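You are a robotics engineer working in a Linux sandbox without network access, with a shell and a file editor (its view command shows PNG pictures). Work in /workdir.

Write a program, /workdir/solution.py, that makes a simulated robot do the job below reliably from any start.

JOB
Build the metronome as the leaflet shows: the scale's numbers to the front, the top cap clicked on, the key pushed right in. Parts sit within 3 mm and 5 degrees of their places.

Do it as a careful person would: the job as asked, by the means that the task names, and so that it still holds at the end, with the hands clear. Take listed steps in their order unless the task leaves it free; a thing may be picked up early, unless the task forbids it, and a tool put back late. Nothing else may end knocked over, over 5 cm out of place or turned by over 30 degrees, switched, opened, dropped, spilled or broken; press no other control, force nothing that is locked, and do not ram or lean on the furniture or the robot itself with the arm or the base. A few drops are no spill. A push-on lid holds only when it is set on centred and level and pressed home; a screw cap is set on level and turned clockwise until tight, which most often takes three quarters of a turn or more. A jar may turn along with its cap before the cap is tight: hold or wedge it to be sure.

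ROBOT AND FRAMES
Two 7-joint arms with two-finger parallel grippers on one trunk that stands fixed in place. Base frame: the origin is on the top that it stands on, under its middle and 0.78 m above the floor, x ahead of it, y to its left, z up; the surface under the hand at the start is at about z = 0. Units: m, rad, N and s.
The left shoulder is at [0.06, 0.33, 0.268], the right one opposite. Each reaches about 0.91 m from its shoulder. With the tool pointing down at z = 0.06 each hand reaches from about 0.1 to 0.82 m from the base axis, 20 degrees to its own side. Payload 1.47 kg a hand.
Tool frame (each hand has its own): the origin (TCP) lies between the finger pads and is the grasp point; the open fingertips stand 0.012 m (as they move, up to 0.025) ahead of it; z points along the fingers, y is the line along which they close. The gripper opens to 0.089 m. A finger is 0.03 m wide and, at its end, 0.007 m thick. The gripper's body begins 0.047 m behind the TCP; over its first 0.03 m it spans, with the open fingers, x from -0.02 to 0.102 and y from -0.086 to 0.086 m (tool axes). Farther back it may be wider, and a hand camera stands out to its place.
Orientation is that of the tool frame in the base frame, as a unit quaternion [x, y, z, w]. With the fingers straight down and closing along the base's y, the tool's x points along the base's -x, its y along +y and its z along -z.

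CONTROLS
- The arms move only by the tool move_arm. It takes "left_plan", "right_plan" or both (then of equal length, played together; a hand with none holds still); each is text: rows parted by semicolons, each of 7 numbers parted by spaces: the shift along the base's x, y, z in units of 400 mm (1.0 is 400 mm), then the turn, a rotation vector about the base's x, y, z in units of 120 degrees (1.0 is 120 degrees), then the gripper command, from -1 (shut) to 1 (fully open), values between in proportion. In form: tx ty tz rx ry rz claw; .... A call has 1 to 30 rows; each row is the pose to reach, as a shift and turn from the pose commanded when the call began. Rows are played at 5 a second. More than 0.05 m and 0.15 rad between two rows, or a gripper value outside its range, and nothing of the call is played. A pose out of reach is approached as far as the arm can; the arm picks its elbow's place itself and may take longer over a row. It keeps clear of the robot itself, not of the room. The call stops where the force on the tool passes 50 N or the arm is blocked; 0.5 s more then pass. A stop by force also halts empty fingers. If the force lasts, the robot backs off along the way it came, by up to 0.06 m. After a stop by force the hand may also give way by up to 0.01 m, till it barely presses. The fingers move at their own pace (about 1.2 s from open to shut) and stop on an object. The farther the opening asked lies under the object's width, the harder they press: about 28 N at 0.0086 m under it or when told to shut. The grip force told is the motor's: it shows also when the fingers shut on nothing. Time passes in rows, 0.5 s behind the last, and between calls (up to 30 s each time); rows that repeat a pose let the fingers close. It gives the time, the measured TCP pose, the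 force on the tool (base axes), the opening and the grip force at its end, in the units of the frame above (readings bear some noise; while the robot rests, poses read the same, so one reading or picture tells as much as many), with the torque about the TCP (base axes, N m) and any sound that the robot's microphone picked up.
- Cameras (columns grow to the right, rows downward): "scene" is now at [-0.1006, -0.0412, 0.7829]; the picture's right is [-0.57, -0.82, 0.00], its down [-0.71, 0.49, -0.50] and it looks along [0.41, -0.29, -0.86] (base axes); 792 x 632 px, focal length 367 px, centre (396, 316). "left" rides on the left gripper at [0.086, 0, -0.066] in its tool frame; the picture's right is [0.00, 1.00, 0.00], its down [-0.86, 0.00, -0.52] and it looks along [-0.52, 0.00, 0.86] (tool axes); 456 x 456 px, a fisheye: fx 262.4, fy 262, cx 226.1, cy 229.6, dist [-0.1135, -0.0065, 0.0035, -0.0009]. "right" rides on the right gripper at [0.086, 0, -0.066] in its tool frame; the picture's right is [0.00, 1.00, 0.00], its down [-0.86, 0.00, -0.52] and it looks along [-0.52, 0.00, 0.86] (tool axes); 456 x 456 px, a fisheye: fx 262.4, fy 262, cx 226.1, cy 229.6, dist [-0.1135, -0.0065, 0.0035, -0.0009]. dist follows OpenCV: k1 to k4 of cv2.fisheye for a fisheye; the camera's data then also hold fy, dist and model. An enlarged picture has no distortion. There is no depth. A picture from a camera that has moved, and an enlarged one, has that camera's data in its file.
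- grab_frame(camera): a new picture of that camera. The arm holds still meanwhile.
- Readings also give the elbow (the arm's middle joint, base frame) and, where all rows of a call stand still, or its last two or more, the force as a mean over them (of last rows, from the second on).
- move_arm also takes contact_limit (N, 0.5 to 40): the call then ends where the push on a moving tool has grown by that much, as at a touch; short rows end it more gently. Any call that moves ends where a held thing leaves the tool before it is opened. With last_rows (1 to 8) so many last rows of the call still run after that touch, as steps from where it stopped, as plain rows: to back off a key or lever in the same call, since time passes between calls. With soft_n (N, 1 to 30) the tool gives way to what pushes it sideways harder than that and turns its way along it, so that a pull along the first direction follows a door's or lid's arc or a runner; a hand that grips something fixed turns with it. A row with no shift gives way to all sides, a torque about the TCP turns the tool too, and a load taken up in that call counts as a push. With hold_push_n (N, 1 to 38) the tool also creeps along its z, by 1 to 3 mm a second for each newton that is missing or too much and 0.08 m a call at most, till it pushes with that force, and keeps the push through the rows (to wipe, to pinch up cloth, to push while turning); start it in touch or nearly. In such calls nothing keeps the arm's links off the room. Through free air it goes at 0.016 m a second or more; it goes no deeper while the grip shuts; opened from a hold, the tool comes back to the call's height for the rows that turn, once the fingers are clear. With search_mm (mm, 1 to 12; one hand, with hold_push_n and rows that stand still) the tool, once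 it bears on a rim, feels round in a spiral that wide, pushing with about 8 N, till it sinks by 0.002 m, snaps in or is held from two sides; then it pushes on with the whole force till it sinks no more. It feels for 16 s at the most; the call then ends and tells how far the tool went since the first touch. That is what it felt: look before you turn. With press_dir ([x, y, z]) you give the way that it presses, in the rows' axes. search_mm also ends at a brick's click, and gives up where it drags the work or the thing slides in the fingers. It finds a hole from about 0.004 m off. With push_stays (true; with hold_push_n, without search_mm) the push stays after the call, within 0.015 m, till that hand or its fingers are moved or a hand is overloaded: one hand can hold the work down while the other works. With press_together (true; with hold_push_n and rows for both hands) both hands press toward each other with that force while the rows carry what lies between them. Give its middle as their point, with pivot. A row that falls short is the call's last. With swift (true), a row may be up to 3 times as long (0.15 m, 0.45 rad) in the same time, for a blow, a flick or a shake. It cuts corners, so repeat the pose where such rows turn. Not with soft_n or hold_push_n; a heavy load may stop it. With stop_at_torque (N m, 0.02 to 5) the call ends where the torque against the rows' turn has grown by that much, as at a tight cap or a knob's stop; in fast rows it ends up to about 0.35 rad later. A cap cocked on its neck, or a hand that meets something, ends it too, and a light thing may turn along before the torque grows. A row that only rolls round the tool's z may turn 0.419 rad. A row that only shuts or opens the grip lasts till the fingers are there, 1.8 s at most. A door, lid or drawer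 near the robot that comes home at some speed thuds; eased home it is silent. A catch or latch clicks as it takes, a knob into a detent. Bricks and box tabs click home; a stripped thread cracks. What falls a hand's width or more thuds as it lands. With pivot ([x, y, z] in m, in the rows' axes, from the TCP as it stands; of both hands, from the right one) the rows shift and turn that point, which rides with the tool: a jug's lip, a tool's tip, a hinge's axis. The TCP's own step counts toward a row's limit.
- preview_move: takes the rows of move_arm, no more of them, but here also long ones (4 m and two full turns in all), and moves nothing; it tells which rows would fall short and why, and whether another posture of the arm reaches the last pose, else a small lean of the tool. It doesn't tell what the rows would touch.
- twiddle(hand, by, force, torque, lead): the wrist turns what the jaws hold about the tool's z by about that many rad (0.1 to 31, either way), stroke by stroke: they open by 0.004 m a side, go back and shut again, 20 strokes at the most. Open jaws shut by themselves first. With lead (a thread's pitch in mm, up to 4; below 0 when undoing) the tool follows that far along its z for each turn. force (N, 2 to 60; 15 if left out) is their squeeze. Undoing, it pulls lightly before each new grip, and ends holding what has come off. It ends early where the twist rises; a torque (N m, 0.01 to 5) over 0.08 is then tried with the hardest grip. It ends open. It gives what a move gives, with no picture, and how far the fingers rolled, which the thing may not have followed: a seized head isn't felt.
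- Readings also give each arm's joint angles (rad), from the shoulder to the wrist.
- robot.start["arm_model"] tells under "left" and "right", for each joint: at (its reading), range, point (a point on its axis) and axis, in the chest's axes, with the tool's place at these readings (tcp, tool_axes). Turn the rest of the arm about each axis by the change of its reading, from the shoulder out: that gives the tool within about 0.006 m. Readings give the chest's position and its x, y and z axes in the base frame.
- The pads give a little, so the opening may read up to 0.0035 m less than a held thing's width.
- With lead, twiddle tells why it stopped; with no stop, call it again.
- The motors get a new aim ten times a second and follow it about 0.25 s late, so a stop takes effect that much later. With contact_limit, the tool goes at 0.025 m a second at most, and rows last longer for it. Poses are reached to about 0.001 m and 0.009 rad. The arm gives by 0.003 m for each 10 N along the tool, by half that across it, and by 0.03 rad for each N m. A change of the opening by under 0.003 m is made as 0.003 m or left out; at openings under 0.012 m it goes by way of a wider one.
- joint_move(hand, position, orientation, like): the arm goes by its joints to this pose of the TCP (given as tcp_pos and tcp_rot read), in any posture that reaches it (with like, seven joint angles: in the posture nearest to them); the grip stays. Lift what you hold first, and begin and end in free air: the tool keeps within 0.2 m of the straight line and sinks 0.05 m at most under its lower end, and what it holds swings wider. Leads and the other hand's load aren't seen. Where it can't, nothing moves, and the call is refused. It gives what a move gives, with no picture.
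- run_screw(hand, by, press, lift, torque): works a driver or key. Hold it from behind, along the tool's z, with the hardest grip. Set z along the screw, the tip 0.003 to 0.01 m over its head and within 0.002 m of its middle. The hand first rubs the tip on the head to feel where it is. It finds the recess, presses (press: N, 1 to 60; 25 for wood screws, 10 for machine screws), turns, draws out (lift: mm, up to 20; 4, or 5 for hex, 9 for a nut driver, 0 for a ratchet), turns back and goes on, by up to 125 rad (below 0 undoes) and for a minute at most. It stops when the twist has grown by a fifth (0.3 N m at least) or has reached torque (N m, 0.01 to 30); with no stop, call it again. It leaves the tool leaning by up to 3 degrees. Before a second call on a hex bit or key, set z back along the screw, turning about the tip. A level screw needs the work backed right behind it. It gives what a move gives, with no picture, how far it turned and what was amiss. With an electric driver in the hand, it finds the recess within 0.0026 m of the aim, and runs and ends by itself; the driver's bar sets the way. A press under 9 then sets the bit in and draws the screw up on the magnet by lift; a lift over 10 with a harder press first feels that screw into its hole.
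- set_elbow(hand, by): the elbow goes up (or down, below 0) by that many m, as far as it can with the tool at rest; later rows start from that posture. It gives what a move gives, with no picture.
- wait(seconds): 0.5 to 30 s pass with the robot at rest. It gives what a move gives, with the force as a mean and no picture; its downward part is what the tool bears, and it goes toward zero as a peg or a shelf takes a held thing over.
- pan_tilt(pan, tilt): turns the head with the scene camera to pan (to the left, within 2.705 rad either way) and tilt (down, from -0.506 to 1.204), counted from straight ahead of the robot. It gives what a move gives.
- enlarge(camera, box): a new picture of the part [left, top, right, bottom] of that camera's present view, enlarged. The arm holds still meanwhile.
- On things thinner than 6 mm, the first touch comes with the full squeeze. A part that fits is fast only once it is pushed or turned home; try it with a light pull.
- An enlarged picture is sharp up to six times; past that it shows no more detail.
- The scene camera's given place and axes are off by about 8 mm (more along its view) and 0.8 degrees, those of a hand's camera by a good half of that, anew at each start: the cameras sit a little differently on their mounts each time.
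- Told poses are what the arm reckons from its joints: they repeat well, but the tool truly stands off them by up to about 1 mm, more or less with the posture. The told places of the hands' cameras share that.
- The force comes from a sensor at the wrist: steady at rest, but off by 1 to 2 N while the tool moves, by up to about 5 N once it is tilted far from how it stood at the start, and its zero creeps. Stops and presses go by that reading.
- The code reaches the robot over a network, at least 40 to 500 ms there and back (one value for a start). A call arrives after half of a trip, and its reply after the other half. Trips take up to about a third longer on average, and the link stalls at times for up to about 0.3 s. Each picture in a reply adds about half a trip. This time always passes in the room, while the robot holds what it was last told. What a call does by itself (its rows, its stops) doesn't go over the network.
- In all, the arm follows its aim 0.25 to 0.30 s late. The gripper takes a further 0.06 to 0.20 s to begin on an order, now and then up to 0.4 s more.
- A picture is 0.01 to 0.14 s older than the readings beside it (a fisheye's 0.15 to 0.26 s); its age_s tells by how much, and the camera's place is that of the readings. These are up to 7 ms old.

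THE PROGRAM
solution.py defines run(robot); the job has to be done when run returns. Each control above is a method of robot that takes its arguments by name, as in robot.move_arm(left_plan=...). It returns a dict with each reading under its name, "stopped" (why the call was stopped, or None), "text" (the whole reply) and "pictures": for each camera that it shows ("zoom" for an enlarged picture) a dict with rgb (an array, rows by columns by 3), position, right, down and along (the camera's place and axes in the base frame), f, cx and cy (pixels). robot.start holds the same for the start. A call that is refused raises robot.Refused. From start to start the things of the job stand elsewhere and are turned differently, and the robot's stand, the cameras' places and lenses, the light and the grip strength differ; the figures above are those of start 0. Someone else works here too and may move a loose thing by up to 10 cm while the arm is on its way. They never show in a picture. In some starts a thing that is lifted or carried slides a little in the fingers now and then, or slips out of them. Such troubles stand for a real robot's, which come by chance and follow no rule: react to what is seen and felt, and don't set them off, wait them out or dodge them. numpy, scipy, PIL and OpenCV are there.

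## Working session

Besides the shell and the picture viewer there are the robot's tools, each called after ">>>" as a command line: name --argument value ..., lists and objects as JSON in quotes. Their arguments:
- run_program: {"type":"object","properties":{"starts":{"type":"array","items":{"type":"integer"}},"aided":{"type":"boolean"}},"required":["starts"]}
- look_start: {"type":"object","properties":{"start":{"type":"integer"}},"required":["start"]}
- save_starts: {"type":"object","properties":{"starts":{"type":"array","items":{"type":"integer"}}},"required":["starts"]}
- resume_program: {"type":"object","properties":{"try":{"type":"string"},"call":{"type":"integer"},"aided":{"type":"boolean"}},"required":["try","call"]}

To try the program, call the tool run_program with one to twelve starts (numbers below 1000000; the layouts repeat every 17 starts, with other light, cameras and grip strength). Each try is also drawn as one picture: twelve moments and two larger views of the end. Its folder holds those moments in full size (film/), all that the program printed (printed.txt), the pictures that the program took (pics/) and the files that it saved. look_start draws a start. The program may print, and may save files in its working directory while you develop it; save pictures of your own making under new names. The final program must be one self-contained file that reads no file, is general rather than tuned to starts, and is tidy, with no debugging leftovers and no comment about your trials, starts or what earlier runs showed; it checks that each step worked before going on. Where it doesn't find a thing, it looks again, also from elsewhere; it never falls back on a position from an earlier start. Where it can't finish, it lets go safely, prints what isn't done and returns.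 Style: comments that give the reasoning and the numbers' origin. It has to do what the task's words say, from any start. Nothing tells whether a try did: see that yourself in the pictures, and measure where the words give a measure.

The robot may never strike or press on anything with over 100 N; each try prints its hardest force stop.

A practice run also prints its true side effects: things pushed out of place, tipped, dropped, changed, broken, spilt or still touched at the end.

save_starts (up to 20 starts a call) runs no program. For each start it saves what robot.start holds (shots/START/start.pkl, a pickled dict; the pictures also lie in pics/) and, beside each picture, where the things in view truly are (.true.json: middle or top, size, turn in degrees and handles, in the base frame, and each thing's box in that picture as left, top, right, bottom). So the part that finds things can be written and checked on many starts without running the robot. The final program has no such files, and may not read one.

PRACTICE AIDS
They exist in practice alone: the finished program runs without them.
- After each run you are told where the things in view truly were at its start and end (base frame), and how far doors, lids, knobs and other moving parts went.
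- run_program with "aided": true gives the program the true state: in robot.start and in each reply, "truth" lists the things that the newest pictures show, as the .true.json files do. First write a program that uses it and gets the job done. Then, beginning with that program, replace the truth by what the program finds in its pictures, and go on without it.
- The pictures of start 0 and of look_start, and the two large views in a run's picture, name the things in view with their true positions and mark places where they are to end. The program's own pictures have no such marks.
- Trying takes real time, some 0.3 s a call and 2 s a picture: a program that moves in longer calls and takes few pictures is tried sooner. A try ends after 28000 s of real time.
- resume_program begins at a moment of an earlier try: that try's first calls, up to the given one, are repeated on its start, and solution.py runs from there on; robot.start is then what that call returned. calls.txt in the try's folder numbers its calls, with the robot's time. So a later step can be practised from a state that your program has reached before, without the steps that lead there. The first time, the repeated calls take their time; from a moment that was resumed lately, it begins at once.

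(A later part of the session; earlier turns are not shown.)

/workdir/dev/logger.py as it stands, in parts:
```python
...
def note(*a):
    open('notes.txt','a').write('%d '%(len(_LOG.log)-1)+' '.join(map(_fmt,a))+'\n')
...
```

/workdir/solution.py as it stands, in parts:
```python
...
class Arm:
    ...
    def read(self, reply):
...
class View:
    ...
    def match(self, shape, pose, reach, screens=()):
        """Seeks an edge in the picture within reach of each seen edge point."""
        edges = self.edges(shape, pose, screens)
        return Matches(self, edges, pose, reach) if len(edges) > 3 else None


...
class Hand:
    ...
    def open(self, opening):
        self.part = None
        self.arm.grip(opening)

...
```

```bash
cd /workdir && cat src/h_eyes.py
```

```text
# ---------------------------------------------------------------------- eyes

SURE = 0.55             # true fits find over half of their edges
FOUND = 0.42            # chance fits of all but the smallest part find a third at the most
GLIMPSED = 0.35         # enough where a part is known to be, though partly hidden
STANDING = (4, 4, 0.5, 0.3, 0.3, 5)     # spreads for a part that stands on the mat
IN_HAND = (2, 1, 2, 0.7, 1.5, 1)        # and for one in the fingers, in the tool's axes
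# How a part may give way in the fingers: how far down, within what spreads, and by how much
# that fit must be the better one. The cap rolls on its knob; the key's height shows poorly.
SLIDES = {"cap": (0, (2, 0.7, 3, 8, 8, 4), 0.06), "key": (8, (1, 1, 6, 0.7, 1.5, 1), 0.1),
          "any": (12, (1, 1, 9, 0.7, 5, 1), 0.06)}
# For looking over the board: the y looked at, the distance and the hand's yaw.
LOOKOUTS = ((-0.2, 0.48, -90), (0.2, 0.38, -90), (0.03, 0.4, 90), (0.25, 0.3, 90),
            (-0.15, 0.42, 90), (-0.3, 0.42, 0), (0, 0.45, 0))


def best(results):
    return max(results, key=lambda result: result[1], default=(None, 0.0))


class Eyes:
    """Takes the camera round, and keeps the parts' poses on the bench up to date."""

    def __init__(self, robot, bench, hand, helper):
        self.bench, self.hand, self.arm = bench, hand, hand.arm
        self.camera, self.side = Camera(robot, self.arm), Camera(robot, helper.arm, self.arm)
        self.first_views = []   # of the board, before anything was moved

    def fly(self, place, yaw, lean=0):
        """A move high over the bench, for as long as nothing is known of it."""
        goal = hand_pose(place, yaw * DEG, lean * DEG)
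        rows = rows_between(self.arm.aim, goal, swing=yaw * DEG - self.arm.wound_yaw())
        if self.arm.play(rows + [goal] * 2):
            raise Trouble("the arm was stopped on its way")

    def sightings(self, x, y):
        """Seeks the plinth from over (x, y), then looks at it from all round. Returns views with its poses."""
        shape, sightings = self.bench["plinth"].shape, []

        def sight(view, middle, half_size, stances):
            pose, share = best(fit_pose([view], shape, pose, (5, 5, 5, 0.5, 0.5, 2))
                               for pose in sweep(view, shape, middle, half_size, stances, 3))
            note("sight", share)
            if share > FOUND:
                sightings.append((view, pose))
            return pose

        self.fly((x, y, 0.33), -90, 20)
        first = sight(self.camera.look([(0.1, y - 0.25, 0), (0.45, y + 0.25, 0)]),
                      np.array([0.28, y, BOARD_TOP]), (0.12, 0.2), headings(range(-20, 21, 4)))
        for yaw, lean in ((110, 20), (90, -10), (30, 0), (-60, -10), (-150, 0)) if sightings else ():
            fingers = hand_pose((0, 0, 0), yaw * DEG, lean * DEG)[:2, 2]
            self.fly((*first[:2, 3] - 0.1 * fingers, 0.25), yaw, lean)
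            sight(self.camera.look(apply(first, shape.corners), 0.03),
                  place_of(first), (0.03, 0.03), [turn(z=yaw_of(first))])
        return sightings

    def calibrate(self):
        """Finds the plinth, and with it the board and the right camera's true mount."""
        self.fly((0.2, -0.65, 0.33), -130)
        # The work lies before the right arm: straight ahead of it, or to one side.
        for x, y in ((0.29, -0.33), (0.29, -0.48), (0.23, -0.26)):
            self.camera.mount = self.camera.told_mount
            sightings = self.sightings(x, y)
            if len(sightings) >= 4:
                board, miss = self.camera.calibrate(sightings, np.array(rectangle((-60, 60), (-60, 60), 14)) * MM)
                note("board", board, "miss", miss)
                if miss < 3:        # pixels; a false sighting is off by tens of them
                    self.bench.board = self.bench["plinth"].pose = board
                    return
        raise Trouble("the plinth is not to be seen")

    def calibrate_side(self):
        """Corrects the left camera's mount, so that it shows the plinth where the right one does."""
        plinth = self.bench["plinth"]
        view = self.side.look(plinth.corners(), 0.04)
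        pose, share = fit_pose([view], plinth.shape, plinth.pose, (8, 8, 8, 0.4, 0.4, 0.4), tries=6)
        note("side", inv(plinth.pose) @ pose, share)
        if share > GLIMPSED:
            self.side.mount = inv(view.tool) @ plinth.pose @ inv(pose) @ view.camera

    def side_view(self, part, points):
        """For a slim part, a list with the left camera's picture of the points.

        The right camera lies in the plane between the fingers, and so can hardly
        tell how such a part has slid or swung in that plane.
        """
        calibrated = self.side.mount is not self.side.told_mount
        return [self.side.look(points, 0.025)] if part.slim and calibrated else []

    def look_at(self, point, distance, half_size, yaw=-90, slant=0):
        """Takes the empty hand to where it sees the point, from about that side."""
        self.arm.set_opening(FULL_OPENING)
        skin = hand_skin(FULL_OPENING)
        for further, change, lean in product((0, 0.05, 0.1, 0.15), (0, 20, -20, 45, -45, 90, -90, 135, -135, 180),
                                             (18 - slant, 18 - slant / 2, 5, -10)):
            pose = hand_pose((0, 0, 0), (yaw + change) * DEG, lean * DEG)
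            # Past the fingers, the view is free round a line 18 degrees off the tool's axis.
            seen = place_of(self.camera.mount) + apply(turn(y=-18 * DEG), (0, 0, distance + further))
            pose = moved_to(pose, point - apply(pose, seen))
            if (self.bench.spare_reach(pose) > 0.02 and self.bench.winding(pose) > -150 * DEG
                    and self.bench.gap(apply(pose, skin), 3 * CLEAR) > 2 * CLEAR):
                self.hand.travel(pose)
                return self.camera.look([point], half_size)
        raise Trouble("there is no place to look from")

    def search(self, view, part, middle, half_size, lost):
        """The part's likeliest pose round middle, and its share of edges found."""
        bench = self.bench
        screens = bench.things(*lost)
        likely = [part.pose] if part.fitted else [part.goal()] if part.tries and part.base.fitted else []
        for pose in likely + ([] if part.holder is None else [bench.board @ part.holder]):
            if view.shows(apply(pose, part.shape.corners)).all():
                views = [view] + self.side_view(part, apply(pose, part.shape.corners))
                pose, share = fit_pose(views, part.shape, pose, part.play, screens, tries=3)
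                note("likely", part.name, inv(bench.board) @ pose, share)
                if share > FOUND + part.chance:
                    return pose, 1.0
        if part.holder is not None:
            return None, 0.0

        def stands_free(pose):
            """What seems to stand within another thing is a part of that."""
            inside = min(part.shape.gap(apply(inv(pose) @ there, shape.points()), CLEAR)
                         for shape, there in screens)
            return min(inside, bench.gap(apply(pose, part.shape.corners), CLEAR, *lost) / 3) > -1.5 * MM

        yaws = np.arange(-40, 41, 4) if part.fitted else np.arange(0, 360 / len(part.twins), 8)
        poses = sweep(view, part.shape, np.r_[middle[:2], BOARD_TOP], half_size, headings(yaws), 8)
        return best(result for result in (fit_pose([view], part.shape, pose, STANDING) for pose in poses)
                    if stands_free(result[0]))

    def survey(self, parts):
        """Looks over the board, from one place after another, till the parts are found."""
        bench, views = self.bench, []
        found = {part: (None, 0.0) for part in parts}
        for y, distance, yaw in LOOKOUTS:
            lost = [part for part in parts if found[part][1] < SURE]
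            if not lost and len(views) >= 3:
                break
            middle = apply(bench.board, (-0.02, y, 0))
            views.append(self.look_at(middle, distance, 0.5 * distance, yaw))
            for part in sorted(lost, key=lambda part: -part.size):
                pose, share = self.search(views[-1], part, middle, (0.14, 0.4 * distance), lost)
                note("find", part.name, inv(bench.board) @ pose, share) if share > 0.4 else None
                if share > max(found[part][1], FOUND):
                    found[part] = pose, share
                    bench.put(part, pose)
                if found[part][1]:
                    lost.remove(part)
        self.first_views = self.first_views or views
        for part in parts:
            if not part.fitted:
                part.pose, part.astray = found[part][0], False
        part = bench.loose()[0]
        # After a mishap, the part whose turn it is gets a closer look.
        if found[part][1] < (SURE if part.tries < 2 else 1) or part.doubts > 1:
            self.hunt(part, views)

    def look_round(self, part):
        """Close views of the part from over it and from three sides."""
        middle = apply(part.pose, part.middle)
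        return [self.look_at(middle, 0.19 + part.size / 2, 0.03 + 0.6 * part.size, yaw, slant)
                for yaw, slant in ((-90, 0), (-110, 35), (0, 35), (110, 35))]

    def leads(self, part, views):
        """Yields poses at which a part that may have fallen seems to be, the likeliest first."""
        bench = self.bench
        if part.pose is not None:
            yield part.pose
        lists = [sweep(view, part.shape, apply(bench.board, (-0.02, y, 0)), (0.45 * distance,) * 2,
                       part.stances(), 40, before)
                 for view, before, (y, distance, _) in zip(views, self.first_views, LOOKOUTS)]
        # The third lookout is over the plinth.
        lists.append(sweep(views[2], part.shape, apply(bench["plinth"].pose, (0, 0, PLINTH_TOP)),
                           (PLINTH_HALF,) * 2, part.stances(), 5, self.first_views[2]))
        if part.last_held is not None:
            lists.sort(key=lambda poses: norm(apply(poses[0], part.middle) - place_of(part.last_held)))
            lists.insert(2, [bench.landing(part, part.last_held)])
        for poses in zip_longest(*lists):
            yield from (pose for pose in poses if pose is not None and min(bench.gaps(part, pose)[:3]) > -6 * MM)

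    def make_out(self, part, views):
        """The pose near the part's own that fits the views best, however it lies, and its share."""
        screens, middle = self.bench.things(part), apply(part.pose, part.middle)
        on_plinth = np.abs(apply(inv(self.bench["plinth"].pose), middle)[:2]).max() < PLINTH_HALF
        floor = np.r_[middle[:2], BOARD_TOP + PLINTH_TOP * on_plinth]

        def refine(pose, share_of_spreads):
            longest = pose[:3, :3] @ part.length
            about = shift(*apply(pose, part.middle)) @ turn(z=np.arctan2(longest[1], longest[0]))
            spreads = share_of_spreads * np.array([part.size / MM / 10, 4, 12, 12, 12, 5])
            fitted, share = fit_pose(views, part.shape, pose, spreads, screens, about, 2)
            return (fitted, share) if self.bench.bears(part, fitted) else (pose, 0.0)

        starts = [part.pose] + sweep(views[0], part.shape, floor, (0.04, 0.04), part.stances(), 5)
        results = [refine(start, 1) for start in starts]
        if part.name == "scale":        # it may even have landed on its foot
            results += [fit_pose(views, part.shape, shift(*floor) @ heading, (12, 12, 0.5, 1, 1, 25), screens, tries=2)
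                        for heading in headings((0, 90))]
        pose = best(refine(best(results)[0] @ spin, 0.5) for spin in part.look_alikes)[0]
        if len(part.twins) > 2:         # it is round: the y axis is laid level, for the fingers to close along
            pose = pose @ turn(z=np.arctan2(pose[2, 1], pose[2, 0]))
        return refine(pose, 0.15)

    def hunt(self, part, views):
        """Follows up one lead after another, till the part is made out."""
        surveyed, visited, results = part.pose, list(part.dead_ends), []
        for part.pose in self.leads(part, views):
            middle = apply(part.pose, part.middle)
            if part.pose is surveyed or all(norm(middle - other) > 0.025 for other in visited):
                visited.append(middle)
                try:
                    results.append(self.make_out(part, self.look_round(part)))
                    note("hunt", part.name, middle / MM, apply(results[-1][0], part.middle) / MM, tilt_of(results[-1][0]) / DEG, results[-1][1])
                except Trouble:
                    continue
                if results[-1][1] < GLIMPSED:
                    part.dead_ends.append(middle)
                if results[-1][1] > SURE + part.chance or len(results) == 7:
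                    break
        pose, share = best(results)
        part.pose, part.doubts = surveyed, 0
        if share > FOUND + part.chance and (surveyed is None or cdist(
                apply(pose, part.shape.corners), part.corners()).min(axis=1).max() > 4 * MM):
            part.pose, part.astray, part.tumbled = pose, True, True

    def read_scale(self, scale):
        """Tells by the print which face of a scale that has tumbled is its front, and which end its top.

        The back is blank, and so are the lowest 30 mm of the front.
        """
        views = self.look_round(scale)
        strip = np.array([[(-2, y, z) for y in np.arange(-6, 6.1, 0.5)] for z in np.arange(34, 146, 0.5)]) * MM

        def evidence(pose):
            total = 0
            for view in views:
                if unit(place_of(view.camera) - apply(pose, scale.middle)) @ pose[:3, 0] < -0.25:
                    grey = sample(view.rgb.mean(axis=2).astype(np.float32) + 4, view.project(apply(pose, strip)))
                    marks = np.abs(cv2.GaussianBlur(grey, (0, 0), 1.2) / cv2.blur(grey, (3, 21)) - 1).mean(axis=1)
                    # Print varies the brightness by 4 percent and more, a blank face by under one.
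                    shown = view.shows(apply(pose, strip[:, 12]), self.bench.things(scale))
                    total += (np.minimum(marks[shown], 0.04) - 0.015).sum()
            # With nothing else to go by, its foot lies nearest to where the foot was.
            far = norm(place_of(pose) - place_of(scale.pose if scale.last_held is None else scale.last_held))
            note("print", total, far)
            return total - far

        scale.pose = max((scale.pose @ flip @ spin for flip in flips(75) for spin in spins(2)), key=evidence)

    def read_cap(self, cap):
        """Tells which of the cap's sides is the longer. Like the case's top, it is 0.6 mm off square."""
        view = self.look_at(place_of(cap.pose), 0.3, 0.04)
        self.see(cap, view=view)
        strip = np.array([[(x, y, 8) for x in np.arange(23, 30, 0.1)] for y in np.arange(-20, 20, 0.2)]) * MM

        def rim(spin):
            """Where the wood's red ends. The bevel's glint makes it fall once before, further in."""
            red, green, _ = sample(view.rgb, view.project(apply(cap.pose @ spin, strip))).mean(axis=0).T
            redness = (red - green) / (red + green + 30)
            fall = np.maximum(redness[:-4] - redness[4:], 0)
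            return np.flatnonzero(fall >= 0.4 * fall.max())[-1]

        back, left, front, right = map(rim, spins(4))
        note("rim", back + front - left - right)
        if back + front < left + right:
            cap.pose = cap.pose @ turn(z=90 * DEG)

    def see(self, part, turns=(np.eye(4),), view=None):
        """Measures a part from where the hand is."""
        view = view or self.camera.look(part.corners(), 0.015)
        pose, share = best(fit_pose([view], part.shape, part.pose @ spin,
                                    STANDING if part.holder is None else part.play,
                                    self.bench.things(part), tries=3) for spin in turns)
        note("see", part.name, inv(part.pose) @ pose, share)
        # A fit that has wandered far may have found a few edges of a part that is further off still.
        if share < (0.4 if norm(place_of(pose) - place_of(part.pose)) < 4 * MM else SURE):
            part.doubts += 1
            raise Trouble("the %s is not where it was" % part.name)
        part.pose = pose

    def see_held(self, views=None, must=True):
        """Measures how the part lies in the fingers: it may have slid down or swung."""
        hand, part = self.hand, self.hand.part
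        views = views or [self.camera.look(part.corners(), 0.02)] + self.side_view(part, part.corners())
        tool, screens = views[0].tool, self.bench.things(part)
        pads = tool @ shift(z=0.012)
        pose, share = fit_pose(views, part.shape, tool @ hand.taken, IN_HAND, screens, pads, 3)
        sunk, spreads, margin = SLIDES.get(part.name, SLIDES["any"])
        slid, slid_share = fit_pose(views, part.shape, shift(z=-sunk * MM) @ tool @ hand.taken, spreads,
                                    screens, hand_pose(place_of(pads), yaw_of(tool)), 4)
        if slid_share > share + margin and norm(apply(pose - slid, part.shape.corners), axis=1).max() > 3 * MM:
            pose, share, hand.taken = slid, slid_share, inv(tool) @ slid
            note("SLID")
        note("held", part.name, inv(tool @ hand.hold) @ pose, share, slid_share)
        if share > GLIMPSED:
            part.pose, hand.hold = pose, inv(tool) @ pose
            hand.taken = hand.hold if part.slim else hand.taken
        elif must:
            raise Trouble("the %s can't be made out in the fingers" % part.name)

    def line_up(self, part, mouth, seen):
        """Measures the held part and the thing seen in the same pictures. mouth: where it is to go in."""
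        both = [*part.corners(), *seen.corners()]
        views = [self.camera.look(both, 0.008), *self.side_view(part, both),
                 self.camera.look([apply(mouth, part.nose), apply(part.pose, part.nose)], 0.03)]
        self.see_held(views)
        screens = self.bench.things(seen) if seen in self.bench.kit else [(part.shape, part.pose)]
        pose, share = fit_pose(views, seen.shape, seen.pose, np.multiply(seen.play, 0.7), screens, tries=3)
        note("base", seen.name, inv(seen.pose) @ pose, share)
        if share < GLIMPSED - 0.05:     # it lies in the hand's shadow
            raise Trouble("the %s is not where it was" % seen.name)
        if part.name != "case":     # which hides too much of the plinth for a close measure
            self.bench.put(seen, pose)

    def inspect(self, part):
        """Measures a part on its seat, and those by it, from two sides. Returns them."""
        names = {"scale": [], "rod": ["movement", "scale"], "case": [],
                 "weight": ["plinth", "movement", "scale", "rod"]}
        things = [self.bench[name] for name in names.get(part.name, [part.base.name])] + [part]
        size = max(thing.size for thing in things)
        middle = np.minimum(apply(part.pose, part.middle), (1, 1, 0.11 if part.slim else 1))
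        views = [self.look_at(middle, 0.19 + size / 2, 0.02 + 0.6 * size, yaw, 40) for yaw in part.sides]
        views += self.side_view(part, np.vstack([thing.corners() for thing in things]))
        for thing in things:
            screens = self.bench.things(thing)
            pose, share = fit_pose(views, thing.shape, thing.pose, thing.play, screens, tries=4)
            if thing is part:
                # It may also stand proud of its seat.
                proud = fit_pose(views, part.shape, part.goal(5 * MM), np.add(part.play, 2), screens, tries=4)
                note("proud", inv(part.goal()) @ proud[0], proud[1])
                pose, share = proud if proud[1] > share + 0.1 else (pose, share)
            note("check", thing.name, inv(thing.goal() if thing.base else self.bench.board) @ pose, share)
            if share > GLIMPSED + thing.chance:
                self.bench.put(thing, pose)
            elif thing is part or thing.name in ("scale", "rod"):
                thing.fitted = False
                raise Trouble("the %s is not on its seat" % thing.name)
        return things

    def see_weight(self):
        """Measures the weight through the case's window. Returns whether it was made out."""
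        plinth, weight = self.bench["plinth"], self.bench["weight"]
        close = self.look_at(place_of(weight.ideal()), 0.26, 0.04, 165, 30)
        wide = self.camera.look(plinth.corners(), 0.02)
        self.bench.put(plinth, fit_pose([wide], plinth.shape, plinth.pose, plinth.play,
                                        self.bench.things(plinth), tries=3)[0])
        weight.pose, share = fit_pose([close], weight.shape, weight.ideal(), (2.5, 2.5, 0.2, 1, 1, 0), tries=4)
        note("window", weight.off_centre() / MM, share)
        return share > GLIMPSED / 2     # it is dark in there
```

```bash
cd /workdir && cat src/j_job.py; cat dev/logger.py; cat dev/ed.py
```

```text
# ----------------------------------------------------------------------- job

GIVE = 0.4 * MM         # of the arm and the pads together, for each newton of push
PEGS = (14 * MM, 0)     # their middle on the plinth
PEG_PLAY = 2.2 * DEG    # how far the movement can turn on them, either way
ASIDES = np.array([(0, 0), (0, -2), (1.7, 1), (-1.7, 1), (1.7, -1), (-1.7, -1), (0, 2)]) * MM
TRIES = 12              # for each part


class Job:
    def __init__(self, robot):
        self.bench = Bench(robot)
        self.hand = Hand(robot, self.bench)
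        self.arm = self.hand.arm
        self.helper = Helper(robot)
        self.eyes = Eyes(robot, self.bench, self.hand, self.helper)
        self.rod_thrown = False

    def over(self, part, tool):
        """The tool's pose, raised till the fingers are clear over the part and what stands by it."""
        top = max(other.corners()[:, 2].max() for other in self.bench.kit
                  if other is part or other.fitted and part.at_seat())
        return shift(z=max(top + 1.5 * CLEAR - apply(tool, hand_skin(0.018))[:, 2].min(), 0)) @ tool

    def grasp(self, part, grip):
        """Looks at the part from over it and again from around it, and shuts the fingers on it."""
        hand, seated = self.hand, part.at_seat()
        self.arm.set_opening(max(grip.opening, 0.05))
        hand.travel(self.over(part, part.pose @ grip.pose))
        if not (part.astray or seated and part.slim):
            self.eyes.see(part)
        tool = part.pose @ grip.pose
        self.arm.set_opening(grip.opening)
        hand.slide(at_height(tool, self.arm.aim[2, 3]), rest=2)
        if not grip.low or seated:
            hand.slide(tool, 0.005, rest=1, contact_limit=5)
        elif hand.slide(shift(z=5 * MM) @ tool, 0.005, rest=1, contact_limit=5):
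            if not hand.slide(shift(z=-1.5 * MM) @ tool, 0.5 * MM, contact_limit=2):
                hand.slide(at_height(self.arm.aim, self.arm.pose[2, 3] + 0.3 * MM))
        note("down", inv(tool) @ self.arm.pose, self.arm.force) if part.astray else None
        if norm(place_of(tool) - place_of(self.arm.pose)) > 2.5 * MM:
            raise Trouble("the fingers met something over the %s" % part.name)
        if not (part.astray or seated):
            self.eyes.see(part, part.look_alikes)
        hand.close_on(part, grip)

    def rake(self, part):
        """Pushes a part out of a corner with the shut fingertips."""
        hand, (tool, way) = self.hand, self.bench.plan_rake(part)
        self.arm.set_opening(0)
        hand.travel(self.over(part, tool))
        if not hand.slide(tool, MM, contact_limit=2):
            hand.slide(at_height(self.arm.aim, self.arm.pose[2, 3] + 0.5 * MM))
        note("rake", inv(self.bench.board) @ self.arm.pose, inv(tool) @ self.arm.pose, way / MM, self.arm.force)
        hand.slide_by(way, 0.003, contact_limit=3)
        note("raked", inv(self.bench.board) @ self.arm.pose, self.arm.force)
        hand.slide_by(-4 * MM * unit(way))
        hand.slide(self.over(part, self.arm.aim), 0.006)
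        part.pose, part.last_held, part.dead_ends = None, part.pose, []

    def draw_out(self, part):
        """Draws a key that is part way in back, till it is clear of the case."""
        if part.name == "key" and part.misfit(part.nose)[0] < 0.052:
            self.hand.slide_by(part.goal()[:3, 1] * (part.left_to_go() - 0.056), 0.002)

    def lift(self, part):
        """Lifts the part clear of the mat or its holder, even if it slides on the way."""
        hand = self.hand
        self.draw_out(part)
        if self.bench.in_holder(part, part.pose):
            hand.slide_by(0.055 * part.pose[:3, 2] * np.sign(part.pose[2, 2]), 0.006, rest=2)
        else:
            hand.slide_by((0, 0, 0.03 if part.astray else 0.012), 0.006, rest=2)
        self.eyes.see_held(must=not hand.grip.makeshift)
        part.astray = False

    def feel_for_hole(self, way, free):
        """Lets the arm's own search find a hole. That moves the aim, which the force then tells."""
        arm, aim = self.arm, self.arm.aim
        self.hand.play([aim] * 3, hold_push_n=5, search_mm=3, press_dir=way.tolist())
        if not arm.reply["stopped"]:
            arm.aim = moved_to(aim, place_of(arm.pose) + GIVE * (free - arm.force))

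    def touches(self, part, goal, way, depth):
        """Moves the held part along way toward goal till it touches, and yields the force in free air.

        Where it stops on the hole's rim, depth short of goal, the scale or the rod
        is slid about. That would drag at what stands by then, so the later parts
        are drawn back instead, and tried 2 mm aside.
        """
        hand, stick = self.hand, part.name in ("scale", "rod")
        slid = stick and not hand.grip.makeshift

        def short():
            return (apply(goal, part.nose) - apply(part.pose, part.nose)) @ way

        start, across = short(), np.array([goal[:3, 0], np.cross(way, goal[:3, 0])])
        for aside in ASIDES[:1 if slid else None] @ across * (0.45 if stick else 1):
            self.arm.trim()
            hand.slide(shift(*aside - short() * way) @ goal @ inv(hand.hold), 0.006, rest=1)
            free = self.arm.force
            # The end of the way is slow: a jolt of 20 mm a second would throw the scale or the rod over.
            if short() < 0.02 or hand.slide_by(way * (short() - 0.019), 0.004, contact_limit=3.5):
                hand.slide_by(way * (short() + 6 * MM), MM, contact_limit=3.5)
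            note("left", short() / MM, "force", self.arm.force - free, "at", inv(goal) @ part.pose)
            if slid and abs(short() - depth) < 2.5 * MM:
                self.feel_for_hole(way, free)
                note("search", "at", inv(goal) @ part.pose)
            yield free
            if abs(short() - depth) > 2.5 * MM:
                break
            hand.slide_by(-4 * MM * way, 0.002)
        hand.slide_by(way * (short() - start), 0.004)

    def level_key(self, key):
        """Lays the key's nose on the floor of the case's slot, to learn its height.

        The camera looks down on the key, and can't tell whether it has sagged.
        """
        hand, sill = self.hand, (0, 28 * MM, 0)
        for rise in np.array((0, 4, -4, 8, -8, 12)) * MM:
            outside, inside = (shift(z=rise) @ key.goal(short) @ inv(hand.hold) for short in (0.054, 0.035))
            hand.slide(outside, 0.006, rest=1)
            if hand.slide(inside, 0.002, rest=1, contact_limit=2.5):
                # The slot is 9 mm higher than the key is thick, and has the hole behind its middle.
                hand.slide_by((0, 0, -9 * MM), 0.6 * MM, contact_limit=2)
                sag = apply(key.pose - key.goal(), sill)[2] + 4.5 * MM
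                note("sag", sag / MM, rise / MM, bool(self.arm.reply["stopped"]))
                # It swings about the pads, which are as far behind its middle as the sill is ahead.
                swing = turn(*key.pose[0, :3] * -sag / (2 * sill[1]))
                hand.hold = hand.hold @ shift(y=-sill[1]) @ swing @ shift(*sill)
                hand.taken, key.pose = hand.hold, self.arm.pose @ hand.hold
                return
            hand.slide(outside, 0.006)
        raise Trouble("the key does not find the slot in the case")

    def set_down(self, part, place):
        """Lowers the held part onto the mat or into its holder."""
        into_holder = part.holder_shape and self.bench.in_holder(part, place)
        depth = part.holder_shape.corners[:, 2].max() if into_holder else 0
        for _ in range(4):
            self.hand.travel(shift(z=depth + 0.015) @ place @ inv(self.hand.hold))
            if into_holder:
                holder = Part("holder", part.holder_shape)
                holder.pose = shift(*place_of(place)) @ turn(z=yaw_of(place))
                self.eyes.line_up(part, shift(z=depth) @ place, holder)
                place = holder.pose
            else:
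                self.eyes.see_held(must=False)
            for _ in self.touches(part, place, np.array([0, 0, -1.0]), depth):
                if not depth and not self.arm.reply["stopped"]:     # it is higher in the fingers than it seemed
                    self.hand.slide_by((0, 0, -0.03), MM, contact_limit=3.5)
                if not depth or part.pose[2, 3] - place[2, 3] < depth - 8 * MM:
                    return
        raise Trouble("the %s does not go into its holder" % part.name)

    def insert(self, part):
        """Leads the held part into its seat and presses it. Returns whether it felt home."""
        for attempt in range(4 if part.slim else 3):
            mouth = part.goal(part.depth)
            self.hand.travel(mouth @ part.hover @ inv(self.hand.hold))
            self.eyes.line_up(part, mouth, part.base)
            goal = part.goal()
            if part.name == "key":
                self.level_key(part)
            if part.name == "weight":
                # It passes the scale's top 3.6 mm off; the rod's tip finds its hole from 2 mm.
                back = apply(inv(part.base.goal()) @ part.goal(part.depth), part.nose)[0] - 2.2 * MM
                goal = goal @ shift(-max(back, 0))
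            for free in self.touches(part, goal, goal[:3, :3] @ part.way, part.depth):
                # A push fit bears on its rim even when it is rightly placed.
                if part.left_to_go() < part.depth + {"cap": 1, "key": attempt}.get(part.name, -1.5) * MM:
                    home = self.press(part, free)
                    # Far past its seat, it has gone down beside the hole. The key may have slid in the fingers.
                    if ((home or part.left_to_go() < min(3 * MM, part.depth - MM))
                            and (part.left_to_go() > -5 * MM or part.name == "key")):
                        return home
            self.draw_out(part)
        raise Trouble("the %s does not go in" % part.name)

    def press(self, part, free):
        """Pushes the held part on in small steps. Returns whether it felt home.

        free is the force that was read in free air.
        """
        way = part.goal()[:3, :3] @ part.way

        def push_on(by):
            load = self.arm.force - free
            aside = load - way * (load @ way)
            if part.name == "key" and part.left_to_go() < part.depth - 3 * MM:
                # A quarter of the push, downward, keeps the movement from tipping on its pegs.
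                # Past 2 mm of that, it would be the key that gives way in the fingers.
                sunk = apply(part.goal() - part.pose, part.nose)[2]
                aside[2] = np.clip(aside[2] + 0.25 * load @ way, -3 * (sunk < 2 * MM), 0.5)
            self.hand.slide_by(way * by + 0.4 * GIVE * aside, 0.8 * MM)
            push = (free - self.arm.force) @ way
            self.helper.push_back(push, self.arm.reply)
            profile.append("%.1f:%.0f%s" % (part.left_to_go() / MM, push, self.arm.reply.get("heard", "")))
            return push

        profile = []
        self.arm.heard, felt, push, stalls, home = "", [], 0, 0, False
        part.presses += 1
        sliding = min(1 + 5 * part.presses, 30)
        for _ in range(30):
            left = part.left_to_go()
            felt.append((left, push))
            # At a stop, 4.5 N more move the hand by under a mm.
            firm = any(push - before > 4.5 and there - left < MM for there, before in felt)
            if part.name == "cap":
                most, home = min(10 + 9 * part.presses, 37), "snap" in self.arm.heard and push > 14
            elif part.name == "key":
                sliding = max(sliding, push) if left > 2.5 * MM else sliding
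                most = min(sliding + 11 if left < part.depth - 4 * MM else 11 + 5 * part.presses, 37)
                home = left < 2.5 * MM and firm and push > sliding + 6
            else:
                most, home = 6, left < 2.5 * MM and push > 5
            stalls += push > most
            if home or stalls > 3 or left < -9 * MM:
                break
            push = push_on(min(1.5 * MM, GIVE * (most + 3 - push)))
        for _ in range(12):
            if push < 2.5:
                break
            push = push_on(-GIVE * min(push - 1, 6))
        note("press", *profile, "force", self.arm.force - free, home, inv(part.goal()) @ part.pose)
        return home or "snap" in self.arm.heard

    def stance(self, part):
        """The pose in which a part with play in its seat is let go.

        The rod can't stand on its round foot: it leans by 1.9 degrees in its bush,
        which takes the weight 3.3 mm aside. The key's push will turn the movement
        on its pegs, and so take the bush 2 mm to the left. So the rod's foot is
        pushed there at once, and the rod is leaned to the right against that, at
        first also a little to the front, so that the weight passes the scale.
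        """
        if part.name == "rod":
            turned = turn_about(apply(self.bench["plinth"].pose, (*PEGS, 0)), -PEG_PLAY)
            left = apply(inv(part.goal()), place_of(turned @ part.ideal()))[1] + MM
            return part.goal() @ shift(y=np.clip(left, MM, 3.5 * MM)) @ turn(1.4 * DEG, -0.35 * DEG)
        if part.name == "weight":
            return part.base.goal() @ turn(1.6 * DEG) @ part.seat
        return part.goal()

    def settle(self, part):
        """Brings the held part into its stance and loosens the fingers, so that it comes to rest between them."""
        hand = self.hand
        if part.name in ("weight", "case"):
            hand.slide(at_height(self.arm.aim, self.arm.pose[2, 3] + MM))
        if part.name in ("rod", "weight"):
            self.eyes.see_held(must=False)
            if not part.at_seat():
                raise Trouble("the %s is beside its seat" % part.name)
        stance = self.stance(part)
        tool = at_height(stance @ inv(hand.hold), self.arm.pose[2, 3])
        hand.slide(tool, 0.6 * MM, rest=1)
        hand.slide_by(0.7 * (place_of(tool) - place_of(self.arm.pose)), rest=1)
        if part.name in ("weight", "case"):
            hand.slide_by((0, 0, -3 * MM), 0.4 * MM, contact_limit=2)
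        note("settle", inv(stance) @ part.pose, self.arm.force)
        hand.open(hand.width + 3.5 * MM)
        hand.slide(self.arm.aim, rest=5)
        part.pose = stance
        if part.name == "weight":
            part.base.pose = stance @ inv(part.seat)

    def roll_key(self, key):
        """Turns the seated key toward the upright wing that the leaflet shows."""
        angles, key.roll = np.linspace(0, key.next_roll() - key.roll, 16), key.next_roll()
        self.hand.play([key.pose @ turn(y=angle) @ inv(key.pose) @ self.arm.aim for angle in angles])
        note("rolled", key.roll / DEG, self.arm.force)

    def turn_movement(self):
        """Draws the movement round to its other stop by the held key, for a rod that leans to the left."""
        # The key first takes up 2 degrees of play in its hole, and is then set straight in that.
        for pivot, by in ((PEGS, 2 * PEG_PLAY + 2.5 * DEG), ((-4 * MM, -12 * MM), -2.5 * DEG)):
            pivot = apply(self.bench["plinth"].pose, (*pivot, 0))
            self.hand.play([turn_about(pivot, angle) @ self.arm.aim for angle in np.linspace(0, by, 16)])
            note("steer", by / DEG, self.arm.force)

    def let_go(self, part):
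        self.hand.open(self.hand.grip.opening)
        self.hand.slide(self.over(part, self.arm.aim), rest=1)
        self.helper.withdraw()

    def fit_part(self, part):
        """Moves the part one step on: to a better place for taking it, into its seat, or home in it."""
        seated = part.at_seat()
        if part.name == "scale" and part.tumbled and not seated:
            self.eyes.read_scale(part)
        if part.name == "cap" and tilt_of(part.pose) < 10 * DEG and not seated:
            self.eyes.read_cap(part)
        move = self.bench.plan(part)
        if not move:
            self.rake(part)
            return
        grip, part.pose, place = move
        if not seated:
            part.roll = -grip.roll
        grip.rank += part.astray        # should it fail, another one is tried next
        note("==", part.name, part.grips.index(grip), seated, place is not None and inv(self.bench.board) @ place)
        self.grasp(part, grip)
        if not seated:
            self.lift(part)
        if place is not None:
            self.set_down(part, place)
            self.let_go(part)
            if self.bench.in_holder(part, place):
                part.pose, part.last_held = place, None
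            elif tilt_of(place) > DEG:
                part.pose, part.last_held = None, place
            return
        if part.name == "key":
            self.helper.set_against(self.bench["plinth"].pose)
        home = self.press(part, self.arm.force) if seated else self.insert(part)
        if part.name in ("scale", "rod", "weight", "case"):
            self.settle(part)
        else:
            if part.roll and home:
                self.roll_key(part)
            elif part.name == "key" and self.rod_thrown:
                self.helper.withdraw()
                self.turn_movement()
            part.pose = part.goal()
        self.let_go(part)
        for thing in self.eyes.inspect(part):
            if thing is part or thing.name in ("scale", "rod"):
                thing.fitted = thing.in_place()
        note("off", part.name, part.off_centre() / MM)
        # A stop that was not felt clearly is felt for once more; the cap must be heard.
        if not home and (part.presses < 2 or part.name == "cap"):
            part.fitted = False
        if part.name == "rod" and part.presses < 3 and norm((part.pose - self.stance(part))[:3, 2]) > 1.5 * DEG:
            part.fitted = False
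        if part.name == "weight" and part.presses < 4 and norm(part.off_centre()) > 2.3 * MM:
            part.fitted = False

    def free_hands(self):
        """Leaves what is held in its seat or where it was taken, and draws both hands off."""
        hand, part = self.hand, self.hand.part
        if part and not part.at_seat():
            self.set_down(part, hand.source)
        if part:
            self.let_go(part)
        elif self.bench.board is not None:
            hand.draw_off()
        self.helper.withdraw()

    def fit_all(self):
        """Fits the loose parts in their order. After any trouble, it looks at everything anew."""
        bench, trouble = self.bench, None
        while bench.loose():
            part = bench.loose()[0]
            part.tries += 1
            if part.tries > TRIES:
                raise trouble or Trouble("the %s does not stay in its place" % part.name)
            try:
                if trouble:
                    self.free_hands()
                    self.eyes.survey([bench["plinth"], *bench.loose()])
                elif part.pose is None:
                    self.eyes.survey(bench.loose())
                if part.pose is None:
                    part.tries += 3
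                    raise Trouble("the %s is not to be seen" % part.name)
                self.fit_part(part)
                trouble = None
            except Trouble as reason:
                note("TROUBLE", reason)
                print("Trying again: %s." % reason)
                trouble = reason

    def build(self):
        bench = self.bench
        self.helper.park()
        self.eyes.calibrate()
        self.helper.watch(bench.board)
        self.eyes.calibrate_side()
        self.fit_all()
        # A jolt may have thrown the rod over inside the case.
        for _ in range(2):
            off = bench["weight"].off_centre() if self.eyes.see_weight() else np.zeros(2)
            if norm(off) < 2.7 * MM or (abs(off[1]) if self.rod_thrown else off[1]) < 1.8 * MM:
                break
            self.rod_thrown, bench["key"].fitted = off[1] > 0, False
            self.fit_all()
        self.hand.travel(hand_pose(apply(bench.board, (-0.02, -0.25, 0.28)), -60 * DEG))

    def give_up(self, reason):
        try:
            self.free_hands()
        except Trouble:
            # The part can't be taken back, so it is lowered on the spot.
            self.arm.move(shift(z=-0.3) @ self.arm.aim, 0.004, contact_limit=3)
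            self.hand.open(self.arm.opening + 0.01)
            self.arm.move(shift(z=0.08) @ self.arm.aim, 0.005, contact_limit=8)
            self.helper.withdraw()
        print("Stopped: %s. Not fitted: %s." % (
            reason, ", ".join(part.name for part in self.bench.loose()) or "nothing"))


def run(robot):
    job = Job(robot)
    try:
        job.build()
        print("The metronome is built.")
    except Trouble as reason:
        job.give_up(reason)

# ---- development harness (not part of the final program)
import pickle as _pk, traceback as _tb, cv2 as _cv
class _Log:
    def __init__(s,r):
        s._r=r; s.Refused=r.Refused; s.start=r.start; s.log=[]; s._add('start',{},r.start)
    def _add(s,n,k,o):
        o=dict(o); o['pictures']={c:{**p,'rgb':_cv.imencode('.png',p['rgb'])[1]} for c,p in o.get('pictures',{}).items()}
        s.log.append((n,k,o))
    def __getattr__(s,n):
        f=getattr(s._r,n)
        def g(**k):
            try: o=f(**k)
            except s._r.Refused as e:
                s.log.append((n,k,{'refused':str(e)})); raise
            s._add(n,k,o); return o
        return g
_run=run
def run(robot):
    global _LOG
    _LOG=r=_Log(robot)
    try: _run(r)
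    except Exception: _tb.print_exc(file=__import__('sys').stdout)
    finally: _pk.dump(r.log,open('log.pkl','wb'))

def heard(arm):
    import re
    return re.findall(r'heard[^\n;]*',arm.reply['text'])
def _fmt(x):
    if isinstance(x,np.ndarray):
        if x.shape==(4,4): x=np.r_[place_of(x)/MM,turn_of(x)/DEG]
        return '['+' '.join('%.1f'%v for v in x.ravel())+']'
    return '%.2f'%x if isinstance(x,(float,np.floating)) else str(x)
def note(*a):
    open('notes.txt','a').write('%d '%(len(_LOG.log)-1)+' '.join(map(_fmt,a))+'\n')
_fit_pose=fit_pose; _FITS=[]; _look=Camera.look
def _lk(s,*a,**k):
    v=_look(s,*a,**k); v.call=len(_LOG.log)-1; v.opening=[(a.opening,a.pose) for a in s.arms]; return v
Camera.look=_lk
def fit_pose(views,shape,pose,spreads,screens=(),about=None,tries=0):
    r=_fit_pose(views,shape,pose,spreads,screens,about,tries)
    nm=lambda s:getattr(s,'name',None)
    _FITS.append(dict(views=[(v.call,v.tool,v.mount,v.opening) for v in views],shape=nm(shape),pose=pose,spreads=spreads,screens=[(nm(s),p) for s,p in screens],about=about,tries=tries,out=r))
    _pk.dump(_FITS,open('fits.pkl','wb'))
    return r
for _n in [n for n in list(globals()) if n.endswith('_shape')]:
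    def _w(f,n):
        def g(*a):
            s=f(*a); s.name=n[:-6]; return s
        return g
    globals()[_n]=_w(globals()[_n],_n)
import glob
def sub(key,*pairs):
    p=glob.glob(f'/workdir/src/{key}_*.py')[0]; s=open(p).read()
    for a,b in zip(pairs[::2],pairs[1::2]):
        assert s.count(a)==1,(s.count(a),a); s=s.replace(a,b)
    open(p,'w').write(s)
def between(key,a,b,new):
    p=glob.glob(f'/workdir/src/{key}_*.py')[0]; s=open(p).read()
    i=s.index(a); j=s.index(b,i+1) if b else len(s)
    open(p,'w').write(s[:i]+new+s[j:])
```

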